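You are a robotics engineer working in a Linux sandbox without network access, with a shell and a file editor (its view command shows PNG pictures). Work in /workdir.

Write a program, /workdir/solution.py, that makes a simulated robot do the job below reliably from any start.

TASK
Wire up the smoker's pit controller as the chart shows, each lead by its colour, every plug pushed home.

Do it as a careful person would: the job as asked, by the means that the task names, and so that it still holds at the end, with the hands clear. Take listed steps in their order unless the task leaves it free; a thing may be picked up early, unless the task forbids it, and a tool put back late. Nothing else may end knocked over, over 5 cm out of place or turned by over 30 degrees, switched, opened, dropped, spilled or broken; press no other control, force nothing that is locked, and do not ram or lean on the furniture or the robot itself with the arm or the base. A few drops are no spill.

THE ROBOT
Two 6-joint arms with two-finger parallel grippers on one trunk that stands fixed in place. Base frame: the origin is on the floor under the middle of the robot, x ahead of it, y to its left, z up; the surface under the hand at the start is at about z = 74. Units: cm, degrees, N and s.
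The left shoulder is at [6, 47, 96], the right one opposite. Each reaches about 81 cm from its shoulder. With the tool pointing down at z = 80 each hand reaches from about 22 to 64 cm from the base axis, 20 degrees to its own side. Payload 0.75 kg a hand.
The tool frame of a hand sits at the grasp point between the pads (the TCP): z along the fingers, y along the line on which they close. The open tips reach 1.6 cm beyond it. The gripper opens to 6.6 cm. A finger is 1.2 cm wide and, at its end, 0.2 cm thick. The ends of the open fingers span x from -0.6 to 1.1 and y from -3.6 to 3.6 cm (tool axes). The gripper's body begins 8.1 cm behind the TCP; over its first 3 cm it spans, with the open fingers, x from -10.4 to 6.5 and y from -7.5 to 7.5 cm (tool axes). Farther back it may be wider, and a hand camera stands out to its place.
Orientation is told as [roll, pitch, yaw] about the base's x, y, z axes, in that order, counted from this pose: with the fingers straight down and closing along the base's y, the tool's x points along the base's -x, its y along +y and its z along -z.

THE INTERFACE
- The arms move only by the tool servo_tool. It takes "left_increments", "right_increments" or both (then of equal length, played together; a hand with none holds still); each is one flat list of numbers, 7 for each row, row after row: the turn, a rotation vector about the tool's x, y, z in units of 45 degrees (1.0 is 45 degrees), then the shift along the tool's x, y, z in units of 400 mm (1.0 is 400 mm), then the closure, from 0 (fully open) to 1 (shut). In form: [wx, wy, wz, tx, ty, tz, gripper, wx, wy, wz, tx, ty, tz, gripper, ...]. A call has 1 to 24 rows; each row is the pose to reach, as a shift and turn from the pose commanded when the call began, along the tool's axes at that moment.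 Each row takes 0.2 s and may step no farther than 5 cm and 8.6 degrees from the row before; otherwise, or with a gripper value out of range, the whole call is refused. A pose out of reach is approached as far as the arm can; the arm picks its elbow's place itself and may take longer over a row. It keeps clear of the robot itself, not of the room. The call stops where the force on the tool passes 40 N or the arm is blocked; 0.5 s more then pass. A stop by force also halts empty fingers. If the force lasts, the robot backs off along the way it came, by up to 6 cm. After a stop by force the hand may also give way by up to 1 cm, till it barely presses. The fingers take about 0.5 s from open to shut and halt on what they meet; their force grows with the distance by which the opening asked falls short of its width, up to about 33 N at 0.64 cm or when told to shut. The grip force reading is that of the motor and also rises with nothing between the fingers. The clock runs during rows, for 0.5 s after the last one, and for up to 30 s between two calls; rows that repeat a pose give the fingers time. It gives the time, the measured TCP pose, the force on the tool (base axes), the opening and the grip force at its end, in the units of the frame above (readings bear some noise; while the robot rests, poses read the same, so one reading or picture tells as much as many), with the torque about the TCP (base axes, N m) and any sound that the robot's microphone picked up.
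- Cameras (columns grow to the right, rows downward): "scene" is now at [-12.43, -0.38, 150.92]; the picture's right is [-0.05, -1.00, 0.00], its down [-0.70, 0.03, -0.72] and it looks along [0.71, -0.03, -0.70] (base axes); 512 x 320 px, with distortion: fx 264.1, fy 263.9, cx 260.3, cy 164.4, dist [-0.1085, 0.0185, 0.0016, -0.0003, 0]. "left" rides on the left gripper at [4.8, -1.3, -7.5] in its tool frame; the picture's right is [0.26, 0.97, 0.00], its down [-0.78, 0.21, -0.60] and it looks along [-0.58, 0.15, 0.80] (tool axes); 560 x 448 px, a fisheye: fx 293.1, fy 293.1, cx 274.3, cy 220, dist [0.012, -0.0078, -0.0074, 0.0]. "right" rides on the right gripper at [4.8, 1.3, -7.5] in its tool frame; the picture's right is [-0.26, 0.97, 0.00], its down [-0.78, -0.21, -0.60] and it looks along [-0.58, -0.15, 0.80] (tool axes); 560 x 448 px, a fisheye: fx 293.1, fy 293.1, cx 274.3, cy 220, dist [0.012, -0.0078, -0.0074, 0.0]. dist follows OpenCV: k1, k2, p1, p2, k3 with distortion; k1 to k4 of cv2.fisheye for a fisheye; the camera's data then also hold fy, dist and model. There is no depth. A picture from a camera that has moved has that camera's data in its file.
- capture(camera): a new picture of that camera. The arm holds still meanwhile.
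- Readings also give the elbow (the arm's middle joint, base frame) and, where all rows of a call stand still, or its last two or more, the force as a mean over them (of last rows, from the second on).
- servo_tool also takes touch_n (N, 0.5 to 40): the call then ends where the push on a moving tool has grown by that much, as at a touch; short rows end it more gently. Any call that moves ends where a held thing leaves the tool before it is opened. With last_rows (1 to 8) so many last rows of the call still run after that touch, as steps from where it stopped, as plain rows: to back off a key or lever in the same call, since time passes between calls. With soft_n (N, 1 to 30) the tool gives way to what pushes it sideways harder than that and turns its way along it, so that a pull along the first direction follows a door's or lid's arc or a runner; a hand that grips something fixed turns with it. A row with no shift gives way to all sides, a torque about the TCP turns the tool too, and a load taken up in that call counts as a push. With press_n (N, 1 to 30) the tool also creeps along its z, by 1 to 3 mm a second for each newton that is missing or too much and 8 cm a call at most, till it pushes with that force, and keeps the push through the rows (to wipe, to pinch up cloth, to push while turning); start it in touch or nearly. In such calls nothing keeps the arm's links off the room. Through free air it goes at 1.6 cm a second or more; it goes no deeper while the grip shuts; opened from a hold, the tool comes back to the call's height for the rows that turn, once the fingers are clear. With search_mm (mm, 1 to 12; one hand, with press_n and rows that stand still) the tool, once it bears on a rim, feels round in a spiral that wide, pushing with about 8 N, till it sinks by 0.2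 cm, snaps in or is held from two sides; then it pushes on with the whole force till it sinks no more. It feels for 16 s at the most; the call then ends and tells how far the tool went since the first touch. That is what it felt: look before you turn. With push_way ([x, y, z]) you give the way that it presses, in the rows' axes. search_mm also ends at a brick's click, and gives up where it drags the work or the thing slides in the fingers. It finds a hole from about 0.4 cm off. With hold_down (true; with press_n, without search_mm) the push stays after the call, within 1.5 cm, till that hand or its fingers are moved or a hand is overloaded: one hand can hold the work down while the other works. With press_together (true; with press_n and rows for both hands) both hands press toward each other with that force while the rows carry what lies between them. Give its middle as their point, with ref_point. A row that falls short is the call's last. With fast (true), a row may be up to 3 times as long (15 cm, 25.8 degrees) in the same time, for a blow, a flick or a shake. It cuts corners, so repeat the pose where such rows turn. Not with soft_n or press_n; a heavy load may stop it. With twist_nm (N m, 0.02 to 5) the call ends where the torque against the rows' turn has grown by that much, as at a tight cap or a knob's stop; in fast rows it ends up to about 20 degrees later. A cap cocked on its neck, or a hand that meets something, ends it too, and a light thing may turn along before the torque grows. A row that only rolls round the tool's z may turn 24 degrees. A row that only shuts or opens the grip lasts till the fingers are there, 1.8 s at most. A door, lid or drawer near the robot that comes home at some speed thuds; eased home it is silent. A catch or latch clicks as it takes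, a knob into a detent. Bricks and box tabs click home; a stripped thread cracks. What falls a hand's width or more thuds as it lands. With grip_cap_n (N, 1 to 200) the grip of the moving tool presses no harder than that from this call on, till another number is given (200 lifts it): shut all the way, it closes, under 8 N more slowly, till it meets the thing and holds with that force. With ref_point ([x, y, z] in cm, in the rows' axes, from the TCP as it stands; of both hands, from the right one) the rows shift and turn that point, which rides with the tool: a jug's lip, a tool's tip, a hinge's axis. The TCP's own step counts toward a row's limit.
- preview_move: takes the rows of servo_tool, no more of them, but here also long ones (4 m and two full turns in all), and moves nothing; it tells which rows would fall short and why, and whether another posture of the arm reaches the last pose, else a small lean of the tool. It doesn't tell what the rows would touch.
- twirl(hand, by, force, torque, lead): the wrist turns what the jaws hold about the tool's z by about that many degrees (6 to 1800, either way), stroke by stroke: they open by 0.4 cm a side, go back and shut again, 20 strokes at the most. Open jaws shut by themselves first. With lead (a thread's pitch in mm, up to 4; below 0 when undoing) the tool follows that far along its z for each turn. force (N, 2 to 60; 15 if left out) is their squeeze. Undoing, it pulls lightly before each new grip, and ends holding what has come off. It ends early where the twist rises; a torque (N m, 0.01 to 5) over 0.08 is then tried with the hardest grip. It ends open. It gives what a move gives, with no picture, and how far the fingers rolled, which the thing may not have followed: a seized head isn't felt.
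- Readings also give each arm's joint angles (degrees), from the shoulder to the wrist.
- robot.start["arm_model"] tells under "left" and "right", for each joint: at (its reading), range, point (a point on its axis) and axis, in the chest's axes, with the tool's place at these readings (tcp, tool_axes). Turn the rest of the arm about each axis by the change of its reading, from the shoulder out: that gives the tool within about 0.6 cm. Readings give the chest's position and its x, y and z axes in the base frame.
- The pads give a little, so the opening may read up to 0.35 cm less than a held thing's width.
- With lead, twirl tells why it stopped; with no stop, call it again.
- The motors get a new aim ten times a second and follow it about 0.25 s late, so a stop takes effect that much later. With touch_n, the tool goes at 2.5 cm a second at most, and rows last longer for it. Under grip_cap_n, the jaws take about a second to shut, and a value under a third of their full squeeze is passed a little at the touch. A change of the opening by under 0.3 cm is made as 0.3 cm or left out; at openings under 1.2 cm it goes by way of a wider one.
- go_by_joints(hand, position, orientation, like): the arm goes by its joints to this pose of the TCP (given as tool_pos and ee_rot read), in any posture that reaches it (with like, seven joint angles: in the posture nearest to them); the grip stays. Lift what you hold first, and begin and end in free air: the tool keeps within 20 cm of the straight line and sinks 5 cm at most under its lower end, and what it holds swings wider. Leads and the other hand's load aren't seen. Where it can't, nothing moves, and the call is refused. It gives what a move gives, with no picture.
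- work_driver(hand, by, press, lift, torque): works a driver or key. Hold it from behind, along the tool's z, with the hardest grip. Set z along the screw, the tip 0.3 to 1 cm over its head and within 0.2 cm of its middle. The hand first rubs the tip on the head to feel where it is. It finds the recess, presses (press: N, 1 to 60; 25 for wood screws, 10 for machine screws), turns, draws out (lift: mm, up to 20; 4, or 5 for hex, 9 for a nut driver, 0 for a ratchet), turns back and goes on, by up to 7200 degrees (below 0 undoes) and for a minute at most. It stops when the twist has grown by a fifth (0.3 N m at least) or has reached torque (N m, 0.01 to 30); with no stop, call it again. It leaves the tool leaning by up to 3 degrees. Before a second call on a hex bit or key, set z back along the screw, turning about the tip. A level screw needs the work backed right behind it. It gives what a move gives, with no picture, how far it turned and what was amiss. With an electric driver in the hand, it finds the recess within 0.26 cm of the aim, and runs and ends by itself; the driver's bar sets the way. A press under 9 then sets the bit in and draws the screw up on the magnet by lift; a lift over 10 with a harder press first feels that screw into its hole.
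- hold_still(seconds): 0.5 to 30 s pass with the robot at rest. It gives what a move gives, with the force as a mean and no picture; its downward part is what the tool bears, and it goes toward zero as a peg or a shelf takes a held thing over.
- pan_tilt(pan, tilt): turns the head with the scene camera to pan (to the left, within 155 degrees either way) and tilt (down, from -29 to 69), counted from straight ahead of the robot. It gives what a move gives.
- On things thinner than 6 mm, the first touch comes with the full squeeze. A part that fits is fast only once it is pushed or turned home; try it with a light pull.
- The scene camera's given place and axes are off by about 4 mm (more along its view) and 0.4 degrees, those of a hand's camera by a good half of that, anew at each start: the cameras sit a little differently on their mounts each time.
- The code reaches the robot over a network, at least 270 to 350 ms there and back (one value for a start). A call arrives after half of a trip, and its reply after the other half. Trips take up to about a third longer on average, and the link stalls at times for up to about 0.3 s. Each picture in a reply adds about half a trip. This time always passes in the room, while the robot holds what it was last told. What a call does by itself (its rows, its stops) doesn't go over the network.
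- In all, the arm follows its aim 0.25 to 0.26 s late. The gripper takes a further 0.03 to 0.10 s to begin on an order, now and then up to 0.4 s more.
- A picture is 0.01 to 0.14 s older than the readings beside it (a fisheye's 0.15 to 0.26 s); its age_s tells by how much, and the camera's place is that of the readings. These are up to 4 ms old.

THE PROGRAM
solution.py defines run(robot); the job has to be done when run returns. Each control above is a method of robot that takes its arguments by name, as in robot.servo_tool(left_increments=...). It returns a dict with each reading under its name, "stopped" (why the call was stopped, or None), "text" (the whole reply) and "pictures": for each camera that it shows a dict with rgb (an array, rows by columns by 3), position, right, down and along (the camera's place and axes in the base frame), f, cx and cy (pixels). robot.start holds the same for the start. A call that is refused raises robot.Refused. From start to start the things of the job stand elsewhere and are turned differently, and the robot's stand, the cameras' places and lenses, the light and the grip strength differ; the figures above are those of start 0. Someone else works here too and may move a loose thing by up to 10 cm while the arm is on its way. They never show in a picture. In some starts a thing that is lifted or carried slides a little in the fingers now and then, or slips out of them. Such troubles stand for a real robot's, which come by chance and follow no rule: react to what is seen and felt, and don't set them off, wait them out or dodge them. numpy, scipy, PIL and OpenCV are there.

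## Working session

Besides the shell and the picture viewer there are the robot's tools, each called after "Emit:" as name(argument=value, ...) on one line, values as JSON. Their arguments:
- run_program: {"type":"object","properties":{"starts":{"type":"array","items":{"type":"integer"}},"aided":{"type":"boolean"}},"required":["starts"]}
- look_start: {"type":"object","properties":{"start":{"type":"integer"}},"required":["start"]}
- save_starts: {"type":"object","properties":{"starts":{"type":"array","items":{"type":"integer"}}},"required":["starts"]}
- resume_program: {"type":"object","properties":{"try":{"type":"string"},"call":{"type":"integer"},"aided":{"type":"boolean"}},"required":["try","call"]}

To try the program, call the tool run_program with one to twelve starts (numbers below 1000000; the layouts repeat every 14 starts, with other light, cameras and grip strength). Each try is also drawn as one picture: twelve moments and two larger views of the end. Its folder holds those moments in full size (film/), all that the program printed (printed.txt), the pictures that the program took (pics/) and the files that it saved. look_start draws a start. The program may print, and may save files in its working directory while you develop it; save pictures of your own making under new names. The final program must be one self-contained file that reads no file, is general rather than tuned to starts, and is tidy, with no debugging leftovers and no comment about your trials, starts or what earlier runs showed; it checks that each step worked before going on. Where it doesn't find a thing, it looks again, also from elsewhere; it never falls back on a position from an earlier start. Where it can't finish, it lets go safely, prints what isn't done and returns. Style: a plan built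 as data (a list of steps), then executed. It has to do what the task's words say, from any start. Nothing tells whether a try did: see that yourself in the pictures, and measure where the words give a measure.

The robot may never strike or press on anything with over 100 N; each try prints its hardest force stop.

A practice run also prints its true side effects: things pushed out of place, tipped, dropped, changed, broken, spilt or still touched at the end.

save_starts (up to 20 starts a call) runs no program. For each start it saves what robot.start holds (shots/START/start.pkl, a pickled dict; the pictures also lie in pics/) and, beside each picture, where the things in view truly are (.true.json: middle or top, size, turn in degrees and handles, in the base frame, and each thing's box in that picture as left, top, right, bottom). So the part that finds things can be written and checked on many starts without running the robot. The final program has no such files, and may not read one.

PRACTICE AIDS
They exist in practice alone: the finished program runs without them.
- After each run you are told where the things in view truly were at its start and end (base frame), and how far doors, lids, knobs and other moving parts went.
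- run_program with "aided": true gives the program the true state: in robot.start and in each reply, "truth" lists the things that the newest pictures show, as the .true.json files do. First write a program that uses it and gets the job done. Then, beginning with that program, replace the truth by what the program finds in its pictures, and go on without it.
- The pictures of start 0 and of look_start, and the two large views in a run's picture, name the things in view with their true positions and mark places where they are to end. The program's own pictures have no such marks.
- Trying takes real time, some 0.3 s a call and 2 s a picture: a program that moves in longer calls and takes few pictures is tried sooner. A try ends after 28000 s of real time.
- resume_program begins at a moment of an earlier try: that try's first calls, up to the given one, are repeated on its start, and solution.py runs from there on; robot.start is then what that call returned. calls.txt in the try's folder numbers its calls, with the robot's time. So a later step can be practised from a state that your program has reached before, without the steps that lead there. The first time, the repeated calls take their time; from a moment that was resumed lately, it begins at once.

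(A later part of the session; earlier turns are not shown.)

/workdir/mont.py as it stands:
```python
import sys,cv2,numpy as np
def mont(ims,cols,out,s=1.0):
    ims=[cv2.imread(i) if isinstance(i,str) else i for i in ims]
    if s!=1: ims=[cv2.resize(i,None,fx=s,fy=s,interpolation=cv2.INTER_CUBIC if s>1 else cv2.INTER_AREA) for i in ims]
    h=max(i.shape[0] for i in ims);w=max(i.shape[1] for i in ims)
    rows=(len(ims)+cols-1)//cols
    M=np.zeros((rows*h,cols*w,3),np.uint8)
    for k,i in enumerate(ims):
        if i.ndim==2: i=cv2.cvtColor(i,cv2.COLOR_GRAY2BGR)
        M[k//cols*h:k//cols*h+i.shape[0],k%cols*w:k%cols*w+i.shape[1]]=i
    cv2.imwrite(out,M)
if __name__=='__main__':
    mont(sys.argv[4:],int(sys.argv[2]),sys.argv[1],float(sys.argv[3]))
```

Emit:
run_program(starts=[150,151,152,153,154,155,156,157,158,159,160,161], aided=false)

```text
start 150: the program ran to its end; ended at 1424 s after 735 calls; force stops 5, the hardest at 40 N; side effects: none; picture: runs/022_start150/film.png
truly, at the start (base frame, cm): yellow lead middle [25.3, 12.9, 74.2]; yellow plug middle [33.9, 22.8, 74.6], turned -63.0 degrees; yellow plug middle [38.4, 13.9, 74.6], turned -63.0 degrees; red lead middle [36.0, 9.6, 74.3]; red plug middle [46.9, 15.0, 74.6], turned -79.0 degrees; red plug middle [48.7, 5.1, 74.6], turned -79.0 degrees; blue lead middle [36.4, -4.2, 74.3]; blue plug middle [48.2, 1.5, 74.6], turned -87.0 degrees; blue plug middle [48.8, -8.5, 74.6], turned -87.0 degrees; green lead middle [35.3, -19.6, 74.3]; green plug middle [47.3, -13.4, 74.6], turned -90.0 degrees; green plug middle [47.4, -23.4, 74.6], turned -90.0 degrees; black lead middle [28.9, -31.9, 74.3]; black plug middle [39.0, -23.8, 74.6], turned -74.0 degrees; black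 plug middle [41.7, -33.4, 74.6], turned -74.0 degrees
truly, at the end (base frame, cm): yellow lead middle [42.2, 10.5, 76.5]; yellow plug middle [52.8, 16.7, 78.5], turned -90.0 degrees; yellow plug middle [52.8, -0.8, 78.5], turned -90.0 degrees; red lead middle [41.9, 15.1, 75.8]; red plug middle [52.6, 25.5, 78.5], turned -90.0 degrees; red plug middle [52.6, 3.5, 78.5], turned -92.0 degrees; blue lead middle [41.9, -25.1, 75.9]; blue plug middle [52.8, -13.4, 78.5], turned -90.0 degrees; blue plug middle [52.8, -37.0, 78.5], turned -90.0 degrees; green lead middle [43.5, 3.4, 76.1]; green plug middle [52.8, 12.3, 78.5], turned -90.0 degrees; green plug middle [52.8, -5.0, 78.5], turned 90.0 degrees; black lead middle [41.9, -19.4, 76.4]; black plug middle [52.6, -9.2, 78.5], turned -90.0 degrees; black plug middle [52.6, -24.0, 78.5], turned -90.0 degrees
the fingers missed the black plug; trying again

start 151: the program ran to its end; ended at 1400 s after 702 calls; force stops 5, the hardest at 40 N; side effects: none; picture: runs/022_start151/film.png
truly, at the start (base frame, cm): yellow lead middle [26.2, 24.2, 74.2]; yellow plug middle [34.0, 34.7, 74.6], turned -59.0 degrees; yellow plug middle [39.2, 26.1, 74.6], turned -59.0 degrees; red lead middle [34.8, 11.8, 74.4]; red plug middle [46.4, 18.1, 74.6], turned -86.0 degrees; red plug middle [46.8, 8.4, 74.7], turned -84.0 degrees; blue lead middle [35.0, 3.1, 74.3]; blue plug middle [48.2, 3.2, 74.6], turned -110.0 degrees; blue plug middle [44.3, -5.9, 74.6], turned -112.0 degrees; green lead middle [25.5, -13.9, 74.2]; green plug middle [37.4, -8.3, 74.6], turned -87.0 degrees; green plug middle [37.9, -18.3, 74.6], turned -87.0 degrees; black lead middle [25.6, -33.9, 74.2]; black plug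 middle [37.0, -27.9, 74.6], turned -85.0 degrees; black plug middle [37.9, -37.9, 74.6], turned -85.0 degrees
truly, at the end (base frame, cm): yellow lead middle [41.8, 15.2, 76.3]; yellow plug middle [52.9, 21.7, 78.5], turned -90.0 degrees; yellow plug middle [52.8, 4.2, 78.5], turned -90.0 degrees; red lead middle [41.8, 18.7, 75.9]; red plug middle [52.6, 30.5, 78.5], turned -90.0 degrees; red plug middle [52.6, 8.4, 78.5], turned -90.0 degrees; blue lead middle [42.0, -19.1, 76.0]; blue plug middle [52.8, -8.4, 78.5], turned -90.0 degrees; blue plug middle [52.8, -32.0, 78.5], turned -90.0 degrees; green lead middle [41.2, 8.1, 76.0]; green plug middle [52.8, 17.3, 78.5], turned -90.0 degrees; green plug middle [52.8, 0.0, 78.5], turned -90.0 degrees; black lead middle [42.0, -15.2, 76.3]; black plug middle [52.6, -4.2, 78.5], turned -90.0 degrees; black plug middle [52.6, -19.0, 78.5], turned -90.0 degrees

start 152: the program ran to its end; ended at 1441 s after 721 calls; force stops 9, the hardest at 40 N; side effects: none; picture: runs/022_start152/film.png
truly, at the start (base frame, cm): yellow lead middle [35.3, 34.7, 74.3]; yellow plug middle [48.1, 37.3, 74.6], turned -101.0 degrees; yellow plug middle [46.2, 27.4, 74.6], turned -101.0 degrees; red lead middle [33.3, 16.9, 74.3]; red plug middle [46.0, 19.2, 74.6], turned -103.0 degrees; red plug middle [43.8, 9.4, 74.6], turned -103.0 degrees; blue lead middle [34.9, -5.0, 74.3]; blue plug middle [47.9, -4.5, 74.6], turned -110.0 degrees; blue plug middle [44.5, -13.9, 74.6], turned -110.0 degrees; green lead middle [31.2, -13.4, 74.4]; green plug middle [43.3, -8.3, 74.6], turned -90.0 degrees; green plug middle [43.4, -18.3, 74.6], turned -90.0 degrees; black lead middle [31.3, -38.8, 74.3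]; black plug middle [39.8, -29.1, 74.6], turned -64.0 degrees; black plug middle [44.2, -38.0, 74.6], turned -64.0 degrees
truly, at the end (base frame, cm): yellow lead middle [41.7, 15.0, 76.4]; yellow plug middle [52.8, 21.7, 78.5], turned -90.0 degrees; yellow plug middle [52.8, 4.2, 78.5], turned -90.0 degrees; red lead middle [42.0, 18.3, 75.8]; red plug middle [52.6, 30.5, 78.5], turned -90.0 degrees; red plug middle [52.6, 8.4, 78.5], turned -90.0 degrees; blue lead middle [42.1, -19.8, 75.9]; blue plug middle [52.8, -8.4, 78.5], turned -90.0 degrees; blue plug middle [52.8, -32.0, 78.5], turned -90.0 degrees; green lead middle [41.2, 8.1, 76.0]; green plug middle [52.8, 17.3, 78.5], turned -90.0 degrees; green plug middle [52.8, 0.0, 78.5], turned -90.0 degrees; black lead middle [41.1, -11.2, 76.1]; black plug middle [52.6, -4.2, 78.5], turned -90.0 degrees; black plug middle [52.6, -19.0, 78.5], turned -90.0 degrees
the fingers missed the green plug; trying again

start 153: the program ran to its end; ended at 1422 s after 707 calls; force stops 7, the hardest at 40 N; side effects: none; picture: runs/022_start153/film.png
truly, at the start (base frame, cm): yellow lead middle [28.8, 31.2, 74.3]; yellow plug middle [39.3, 39.0, 74.6], turned -76.0 degrees; yellow plug middle [41.7, 29.3, 74.6], turned -76.0 degrees; red lead middle [27.6, 8.1, 74.3]; red plug middle [39.5, 13.0, 74.6], turned -90.0 degrees; red plug middle [39.4, 3.0, 74.6], turned -90.0 degrees; blue lead middle [33.9, 2.0, 74.3]; blue plug middle [46.1, 6.7, 74.6], turned -91.0 degrees; blue plug middle [45.8, -3.3, 74.6], turned -91.0 degrees; green lead middle [35.6, -23.3, 74.3]; green plug middle [44.1, -13.3, 74.6], turned -63.0 degrees; green plug middle [48.7, -22.2, 74.7], turned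 -62.0 degrees; black lead middle [35.8, -27.3, 74.4]; black plug middle [48.5, -30.2, 74.6], turned -126.0 degrees; black plug middle [42.6, -38.3, 74.6], turned -125.0 degrees
truly, at the end (base frame, cm): yellow lead middle [41.2, 12.3, 76.1]; yellow plug middle [52.8, 21.7, 78.5], turned -89.0 degrees; yellow plug middle [52.8, 4.2, 78.5], turned -89.0 degrees; red lead middle [41.7, 18.9, 75.9]; red plug middle [52.6, 30.5, 78.5], turned -90.0 degrees; red plug middle [52.6, 8.4, 78.5], turned -90.0 degrees; blue lead middle [42.6, -17.7, 76.2]; blue plug middle [52.8, -8.4, 78.5], turned -90.0 degrees; blue plug middle [52.8, -32.0, 78.5], turned -90.0 degrees; green lead middle [41.5, 8.8, 75.8]; green plug middle [52.8, 17.3, 78.5], turned -90.0 degrees; green plug middle [52.8, 0.0, 78.5], turned 105.0 degrees; black lead middle [41.8, -13.6, 76.2]; black plug middle [52.6, -4.2, 78.5], turned -90.0 degrees; black plug middle [52.6, -19.0, 78.5], turned -90.0 degrees

start 154: the program ran to its end; ended at 1609 s after 777 calls; force stops 6, the hardest at 40 N; side effects: none; picture: runs/022_start154/film.png
truly, at the start (base frame, cm): yellow lead middle [34.3, 34.9, 74.3]; yellow plug middle [42.6, 45.0, 74.6], turned -62.0 degrees; yellow plug middle [47.4, 36.2, 74.6], turned -62.0 degrees; red lead middle [32.7, 5.7, 74.6]; red plug middle [42.2, 14.4, 74.6], turned -71.0 degrees; red plug middle [45.8, 5.0, 74.6], turned -72.0 degrees; blue lead middle [33.0, 5.4, 74.5]; blue plug middle [45.3, 9.3, 74.6], turned -91.0 degrees; blue plug middle [44.7, -0.7, 74.7], turned -95.0 degrees; green lead middle [30.6, -5.8, 74.3]; green plug middle [43.4, -8.3, 74.6], turned -123.0 degrees; green plug middle [38.0, -16.7, 74.6],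 turned -123.0 degrees; black lead middle [35.9, -23.4, 74.3]; black plug middle [49.1, -20.7, 74.6], turned -107.0 degrees; black plug middle [46.3, -30.3, 74.6], turned -107.0 degrees
truly, at the end (base frame, cm): yellow lead middle [41.2, 17.5, 76.2]; yellow plug middle [52.8, 26.7, 78.5], turned -90.0 degrees; yellow plug middle [52.8, 9.2, 78.5], turned -90.0 degrees; red lead middle [41.8, 23.3, 75.8]; red plug middle [52.6, 35.5, 78.5], turned -90.0 degrees; red plug middle [52.6, 13.4, 78.5], turned -90.0 degrees; blue lead middle [42.9, -12.7, 75.8]; blue plug middle [52.8, -3.4, 78.5], turned -90.0 degrees; blue plug middle [52.8, -27.0, 78.5], turned -90.0 degrees; green lead middle [41.3, 13.4, 76.0]; green plug middle [52.8, 22.3, 78.5], turned -90.0 degrees; green plug middle [52.9, 5.0, 78.5], turned -90.0 degrees; black lead middle [41.5, -9.3, 76.1]; black plug middle [52.6, 0.8, 78.5], turned -90.0 degrees; black plug middle [52.6, -14.0, 78.5], turned -90.0 degrees
the fingers missed the black plug; trying again
the fingers missed the black plug; trying again

start 155: the program ran to its end; ended at 1443 s after 697 calls; force stops 5, the hardest at 40 N; side effects: none; picture: runs/022_start155/film.png
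truly, at the start (base frame, cm): yellow lead middle [26.7, 27.9, 74.2]; yellow plug middle [38.5, 33.6, 74.6], turned -87.0 degrees; yellow plug middle [39.1, 23.6, 74.6], turned -87.0 degrees; red lead middle [30.5, 8.6, 74.3]; red plug middle [42.6, 13.1, 74.6], turned -93.0 degrees; red plug middle [42.2, 3.1, 74.6], turned -93.0 degrees; blue lead middle [35.2, -10.1, 74.3]; blue plug middle [46.3, -3.2, 74.6], turned -80.0 degrees; blue plug middle [48.0, -13.0, 74.6], turned -80.0 degrees; green lead middle [30.0, -25.5, 74.3]; green plug middle [39.5, -16.5, 74.6], turned -69.0 degrees; green plug middle [43.1, -25.9, 74.6], turned -69.0 degrees; black lead middle [32.8, -39.6, 74.3]; black plug middle [43.8, -32.7, 74.6], turned -81.0 degrees; black plug middle [45.4, -42.6, 74.6], turned -81.0 degrees; wiring chart middle [76.6, -1.8, 91.8], turned -92.0 degrees
truly, at the end (base frame, cm): yellow lead middle [41.2, 7.6, 76.1]; yellow plug middle [52.8, 16.7, 78.5], turned -89.0 degrees; yellow plug middle [52.8, -0.8, 78.5], turned -90.0 degrees; red lead middle [41.7, 14.5, 76.0]; red plug middle [52.6, 25.5, 78.5], turned -90.0 degrees; red plug middle [52.6, 3.4, 78.5], turned -90.0 degrees; blue lead middle [42.1, -23.8, 76.0]; blue plug middle [52.8, -13.4, 78.5], turned -90.0 degrees; blue plug middle [52.8, -37.0, 78.5], turned -90.0 degrees; green lead middle [41.3, 3.9, 76.0]; green plug middle [52.9, 12.3, 78.5], turned -90.0 degrees; green plug middle [52.8, -5.0, 78.5], turned -90.0 degrees; black lead middle [42.0, -19.7, 76.4]; black plug middle [52.6, -9.2, 78.5], turned -90.0 degrees; black plug middle [52.6, -24.0, 78.5], turned -90.0 degrees

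start 156: the program ran to its end; ended at 1403 s after 689 calls; force stops 1, the hardest at 40 N; side effects: none; picture: runs/022_start156/film.png
truly, at the start (base frame, cm): yellow lead middle [29.9, 23.2, 74.4]; yellow plug middle [37.6, 33.8, 74.6], turned -59.0 degrees; yellow plug middle [42.8, 25.3, 74.6], turned -59.0 degrees; red lead middle [29.5, 15.4, 74.3]; red plug middle [41.7, 19.9, 74.7], turned -94.0 degrees; red plug middle [41.0, 9.8, 74.6], turned -92.0 degrees; blue lead middle [27.4, -5.2, 74.3]; blue plug middle [37.6, 3.0, 74.6], turned -74.0 degrees; blue plug middle [40.4, -6.6, 74.6], turned -74.0 degrees; green lead middle [28.0, -22.4, 74.3]; green plug middle [39.3, -15.7, 74.6], turned -82.0 degrees; green plug middle [40.7, -25.6, 74.6], turned -82.0 degrees; black lead middle [29.7, -42.1, 74.3]; black plug middle [39.6, -33.8, 74.6], turned -73.0 degrees; black plug middle [42.6, -43.4, 74.6], turned -73.0 degrees; wiring chart middle [73.3, -9.1, 91.8], turned -87.0 degrees
truly, at the end (base frame, cm): yellow lead middle [39.2, 11.6, 77.1]; yellow plug middle [47.8, 16.7, 78.5], turned -90.0 degrees; yellow plug middle [47.8, -0.8, 78.5], turned -90.0 degrees; red lead middle [41.5, 13.3, 77.4]; red plug middle [47.6, 25.5, 78.5], turned -89.0 degrees; red plug middle [47.6, 3.4, 78.5], turned -90.0 degrees; blue lead middle [37.7, -23.4, 75.8]; blue plug middle [47.8, -13.4, 78.5], turned -90.0 degrees; blue plug middle [47.8, -37.0, 78.5], turned -90.0 degrees; green lead middle [36.3, 3.2, 75.8]; green plug middle [47.8, 12.3, 78.5], turned -90.0 degrees; green plug middle [47.8, -5.0, 78.5], turned -90.0 degrees; black lead middle [36.8, -18.1, 76.4]; black plug middle [47.6, -9.2, 78.5], turned -90.0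 degrees; black plug middle [47.6, -24.0, 78.5], turned -90.0 degrees

start 157: the program ran to its end; ended at 1489 s after 731 calls; force stops 6, the hardest at 40 N; side effects: none; picture: runs/022_start157/film.png
truly, at the start (base frame, cm): yellow lead middle [28.6, 25.5, 74.3]; yellow plug middle [37.1, 35.5, 74.6], turned -63.0 degrees; yellow plug middle [41.6, 26.6, 74.6], turned -63.0 degrees; red lead middle [33.1, 6.9, 74.3]; red plug middle [45.0, 11.8, 74.6], turned -91.0 degrees; red plug middle [45.0, 1.8, 74.6], turned -91.0 degrees; blue lead middle [32.8, 0.7, 74.4]; blue plug middle [45.1, 5.4, 74.6], turned -94.0 degrees; blue plug middle [44.6, -4.6, 74.6], turned -88.0 degrees; green lead middle [30.1, -13.5, 74.3]; green plug middle [37.2, -2.4, 74.7], turned -57.0 degrees; green plug middle [42.9, -10.6, 74.6], turned -55.0 degrees; black lead middle [31.5, -36.7, 74.3]; black plug middle [41.2, -28.2, 74.6], turned -72.0 degrees; black plug middle [44.3, -37.7, 74.6], turned -72.0 degrees
truly, at the end (base frame, cm): yellow lead middle [41.8, 15.3, 76.3]; yellow plug middle [52.8, 21.7, 78.5], turned -90.0 degrees; yellow plug middle [52.9, 4.2, 78.5], turned -90.0 degrees; red lead middle [41.8, 18.6, 75.9]; red plug middle [52.6, 30.5, 78.5], turned -90.0 degrees; red plug middle [52.6, 8.4, 78.5], turned -89.0 degrees; blue lead middle [42.0, -19.1, 75.9]; blue plug middle [52.8, -8.4, 78.5], turned -90.0 degrees; blue plug middle [52.8, -32.0, 78.5], turned -90.0 degrees; green lead middle [41.2, 8.0, 76.0]; green plug middle [52.8, 17.3, 78.5], turned -90.0 degrees; green plug middle [52.8, 0.0, 78.5], turned -90.0 degrees; black lead middle [42.1, -15.2, 76.2]; black plug middle [52.6, -4.2, 78.5], turned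 -90.0 degrees; black plug middle [52.6, -19.0, 78.5], turned -90.0 degrees

start 158: the program ran to its end; ended at 1451 s after 717 calls; force stops 10, the hardest at 40 N; side effects: none; picture: runs/022_start158/film.png
truly, at the start (base frame, cm): yellow lead middle [30.8, 36.9, 74.3]; yellow plug middle [43.9, 37.6, 74.6], turned -110.0 degrees; yellow plug middle [40.5, 28.1, 74.6], turned -110.0 degrees; red lead middle [32.9, 14.3, 74.4]; red plug middle [42.6, 22.7, 74.6], turned -71.0 degrees; red plug middle [45.8, 13.2, 74.6], turned -74.0 degrees; blue lead middle [32.3, 2.7, 74.3]; blue plug middle [45.0, 5.4, 74.7], turned -100.0 degrees; blue plug middle [43.2, -4.4, 74.6], turned -101.0 degrees; green lead middle [37.2, -13.2, 74.3]; green plug middle [49.3, -8.0, 74.6], turned -89.0 degrees; green plug middle [49.4, -18.0, 74.6], turned -89.0 degrees; black lead middle [27.3, -31.5, 74.2]; black plug middle [39.8, -28.4, 74.6], turned -99.0 degrees; black plug middle [38.2, -38.3, 74.6], turned -99.0 degrees
truly, at the end (base frame, cm): yellow lead middle [41.2, 12.4, 76.1]; yellow plug middle [52.8, 21.7, 78.5], turned -89.0 degrees; yellow plug middle [52.8, 4.2, 78.5], turned -90.0 degrees; red lead middle [41.7, 18.8, 75.8]; red plug middle [52.6, 30.5, 78.5], turned -90.0 degrees; red plug middle [52.6, 8.4, 78.5], turned -90.0 degrees; blue lead middle [42.3, -18.9, 75.8]; blue plug middle [52.8, -8.4, 78.5], turned -90.0 degrees; blue plug middle [52.8, -32.0, 78.5], turned -90.0 degrees; green lead middle [41.4, 8.8, 75.9]; green plug middle [52.8, 17.3, 78.5], turned -90.0 degrees; green plug middle [52.8, 0.0, 78.5], turned -90.0 degrees; black lead middle [41.1, -11.2, 76.1]; black plug middle [52.6, -4.2, 78.5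], turned -90.0 degrees; black plug middle [52.6, -19.0, 78.5], turned -91.0 degrees

start 159: the program ran to its end; ended at 1468 s after 705 calls; force stops 5, the hardest at 40 N; side effects: none; picture: runs/022_start159/film.png
truly, at the start (base frame, cm): yellow lead middle [32.7, 35.9, 74.3]; yellow plug middle [44.0, 42.6, 74.6], turned -81.0 degrees; yellow plug middle [45.5, 32.7, 74.6], turned -81.0 degrees; red lead middle [33.1, 18.5, 74.4]; red plug middle [43.2, 27.1, 74.6], turned -70.0 degrees; red plug middle [45.5, 17.6, 74.6], turned -71.0 degrees; blue lead middle [36.0, 5.7, 74.5]; blue plug middle [46.9, 11.7, 74.6], turned -86.0 degrees; blue plug middle [49.1, 2.1, 74.6], turned -84.0 degrees; green lead middle [30.7, -9.5, 74.4]; green plug middle [42.7, -4.1, 74.6], turned -87.0 degrees; green plug middle [43.0, -14.0, 74.6], turned -90.0 degrees; black lead middle [28.4, -21.0, 74.3]; black plug middle [41.3, -22.4, 74.6], turned -120.0 degrees; black plug middle [36.3, -31.1, 74.6], turned -120.0 degrees
truly, at the end (base frame, cm): yellow lead middle [41.2, 18.0, 76.1]; yellow plug middle [52.8, 26.7, 78.5], turned -90.0 degrees; yellow plug middle [52.8, 9.2, 78.5], turned -90.0 degrees; red lead middle [42.4, 22.4, 76.3]; red plug middle [52.6, 35.5, 78.5], turned 90.0 degrees; red plug middle [52.6, 13.4, 78.5], turned -89.0 degrees; blue lead middle [42.9, -12.3, 76.1]; blue plug middle [52.8, -3.4, 78.5], turned -90.0 degrees; blue plug middle [52.8, -27.0, 78.5], turned -90.0 degrees; green lead middle [42.9, 14.7, 77.0]; green plug middle [52.8, 22.3, 78.5], turned -89.0 degrees; green plug middle [52.8, 5.0, 78.5], turned 90.0 degrees; black lead middle [41.6, -8.8, 76.0]; black plug middle [52.6, 0.8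, 78.5], turned -90.0 degrees; black plug middle [52.6, -14.0, 78.5], turned 149.0 degrees
the fingers have no firm hold on the blue plug; trying again

start 160: the program ran to its end; ended at 1787 s after 863 calls; force stops 3, the hardest at 40 N; side effects: none; picture: runs/022_start160/film.png
truly, at the start (base frame, cm): yellow lead middle [28.8, 36.1, 74.3]; yellow plug middle [42.5, 36.3, 74.6], turned -101.0 degrees; yellow plug middle [38.1, 28.7, 74.6], turned -104.0 degrees; red lead middle [32.5, 19.6, 74.3]; red plug middle [45.6, 18.7, 74.6], turned -110.0 degrees; red plug middle [40.8, 10.1, 74.6], turned -117.0 degrees; blue lead middle [34.0, -7.2, 74.3]; blue plug middle [44.2, 1.0, 74.6], turned -74.0 degrees; blue plug middle [47.0, -8.7, 74.6], turned -74.0 degrees; green lead middle [27.1, -17.6, 74.3]; green plug middle [34.0, -6.4, 74.7], turned -54.0 degrees; green plug middle [39.8, -14.5, 74.6], turned -54.0 degrees; black lead middle [36.8, -42.7, 74.3]; black plug middle [47.6, -35.6, 74.6], turned -80.0 degrees; black plug middle [49.4, -45.5, 74.6], turned -80.0 degrees
truly, at the end (base frame, cm): yellow lead middle [41.2, 7.7, 76.2]; yellow plug middle [52.8, 16.7, 78.5], turned -90.0 degrees; yellow plug middle [52.9, -0.8, 78.5], turned -90.0 degrees; red lead middle [41.8, 14.5, 75.8]; red plug middle [52.6, 25.5, 78.5], turned -90.0 degrees; red plug middle [52.6, 3.4, 78.5], turned -90.0 degrees; blue lead middle [42.4, -23.6, 76.0]; blue plug middle [52.8, -13.4, 78.5], turned -90.0 degrees; blue plug middle [52.8, -37.0, 78.5], turned -90.0 degrees; green lead middle [42.3, 1.0, 76.8]; green plug middle [52.8, 12.3, 78.5], turned 90.0 degrees; green plug middle [52.8, -5.0, 78.5], turned -90.0 degrees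; black lead middle [41.9, -18.3, 76.5]; black plug middle [52.6, -9.2, 78.5], turned -90.0 degrees; black plug middle [52.6, -24.0, 78.5], turned -90.0 degrees
the fingers have no firm hold on the black plug; trying again
the fingers missed the black plug; trying again

start 161: the program ran to its end; ended at 1544 s after 744 calls; force stops 3, the hardest at 40 N; side effects: none; picture: runs/022_start161/film.png
truly, at the start (base frame, cm): yellow lead middle [34.3, 34.4, 74.3]; yellow plug middle [44.6, 42.6, 74.6], turned -74.0 degrees; yellow plug middle [47.3, 32.9, 74.6], turned -74.0 degrees; red lead middle [25.3, 11.2, 74.2]; red plug middle [38.2, 10.0, 74.6], turned -117.0 degrees; red plug middle [33.4, 1.0, 74.7], turned -123.0 degrees; blue lead middle [29.2, -1.6, 74.4]; blue plug middle [41.0, 5.0, 74.6], turned -79.0 degrees; blue plug middle [41.5, -5.1, 74.6], turned -86.0 degrees; green lead middle [25.3, -12.4, 74.2]; green plug middle [37.6, -9.0, 74.7], turned -102.0 degrees; green plug middle [36.9, -19.5, 74.6], turned -101.0 degrees; black lead middle [28.7, -26.3, 74.3]; black plug middle [41.7, -26.2, 74.6], turned -115.0 degrees; black plug middle [37.7, -35.3, 74.6], turned -114.0 degrees
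truly, at the end (base frame, cm): yellow lead middle [41.2, 12.7, 76.1]; yellow plug middle [52.8, 21.7, 78.5], turned -89.0 degrees; yellow plug middle [52.8, 4.2, 78.5], turned -90.0 degrees; red lead middle [41.8, 19.4, 75.8]; red plug middle [52.6, 30.5, 78.5], turned -89.0 degrees; red plug middle [52.6, 8.4, 78.5], turned -90.0 degrees; blue lead middle [42.1, -19.0, 76.0]; blue plug middle [52.8, -8.4, 78.5], turned -90.0 degrees; blue plug middle [52.8, -32.0, 78.5], turned -90.0 degrees; green lead middle [44.0, 11.1, 76.7]; green plug middle [52.8, 0.0, 78.5], turned -90.0 degrees; green plug middle [52.8, 17.3, 78.5], turned -89.0 degrees; black lead middle [42.1, -15.2, 76.2]; black plug middle [52.6, -4.2, 78.5], turned -90.0 degrees; black plug middle [52.6, -19.0, 78.5], turned -90.0 degrees
```

```bash
cd /workdir; ls runs/022_start150 runs/022_start150/film; head -5 runs/022_start150/calls.txt | cut -c1-300; ls runs/022_start150/pics | tail -5; grep -l -i -E "heard|thud|pop" runs/022_*/calls.txt; cat runs/022_*/printed.txt; grep -h -i -o -E "stopped.{0,80}" runs/022_*/calls.txt | sed -E 's/[0-9]+//g' | sort | uniq -c
```

```text
runs/022_start150:
calls.txt
film
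film.png
pics
printed.txt
solution.py

runs/022_start150/film:
00_0s.png
01_50s.png
02_85s.png
03_139s.png
04_224s.png
05_320s.png
06_498s.png
07_653s.png
08_807s.png
09_994s.png
10_1163s.png
11_1424s.png
1 3.5 s servo_tool
2 6.6 s servo_tool
3 7.9 s pan_tilt
4 8.2 s capture
5 11.2 s servo_tool
792_right.png
794_right.json
794_right.png
796_right.json
796_right.png
the fingers missed the black plug; trying again
the fingers missed the green plug; trying again
the fingers missed the black plug; trying again
the fingers missed the black plug; trying again
the fingers have no firm hold on the blue plug; trying again
the fingers have no firm hold on the black plug; trying again
the fingers missed the black plug; trying again
```

View /workdir/runs/022_start150/film.png

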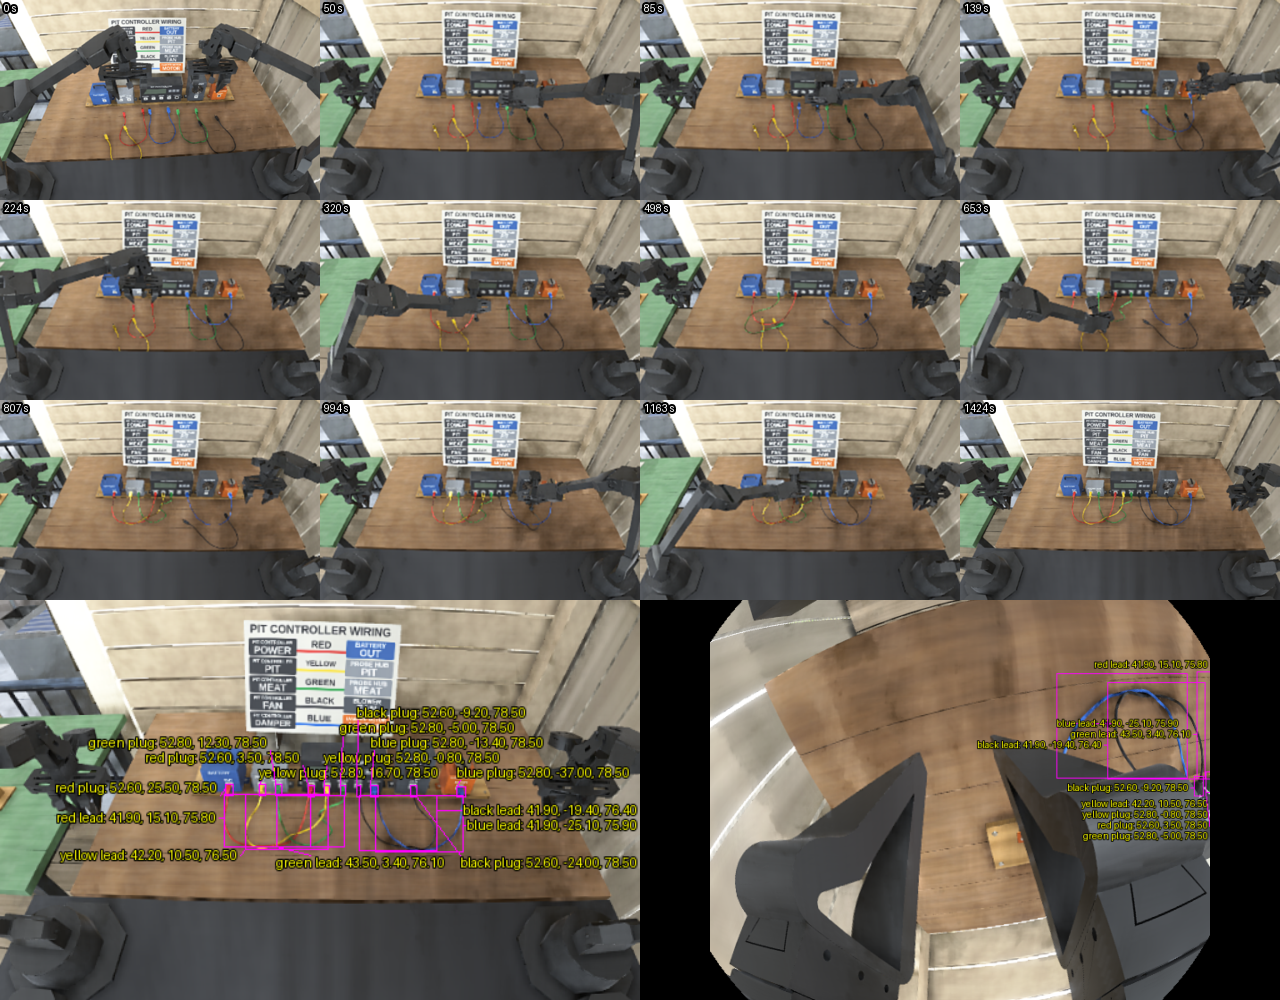

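```bash
cd /workdir && cat > endv.py <<'E'
import sys,glob,cv2,numpy as np
from mont import mont
run=sys.argv[1];ims=[]
D=sorted(glob.glob('runs/%s_*'%run))
for d in D:
    im=cv2.imread(sorted(glob.glob(d+'/film/*.png'))[-1]);h,w=im.shape[:2]
    im=cv2.resize(im[int(.05*h):int(.8*h),int(.22*w):int(.8*w)],(445,360),interpolation=cv2.INTER_CUBIC);cv2.putText(im,d[-3:],(5,20),0,.7,(255,0,255),2);ims.append(im)
mont(ims,4,'v/m.png',1)
ims=[]
for d in D:
    P=sorted(glob.glob(d+'/pics/*.png'),key=lambda p:int(p.split('/')[-1].split('_')[0]))[-10:]
    row=[cv2.imread(p)[::-1,::-1][235:385,205:365] for p in P];row=np.hstack(row).copy();cv2.putText(row,d[-3:],(5,20),0,.7,(255,0,255),2);ims.append(row)
cv2.imwrite('v/m2.png',np.vstack(ims))
E
python3 endv.py 022
```

```text
(no output)
```

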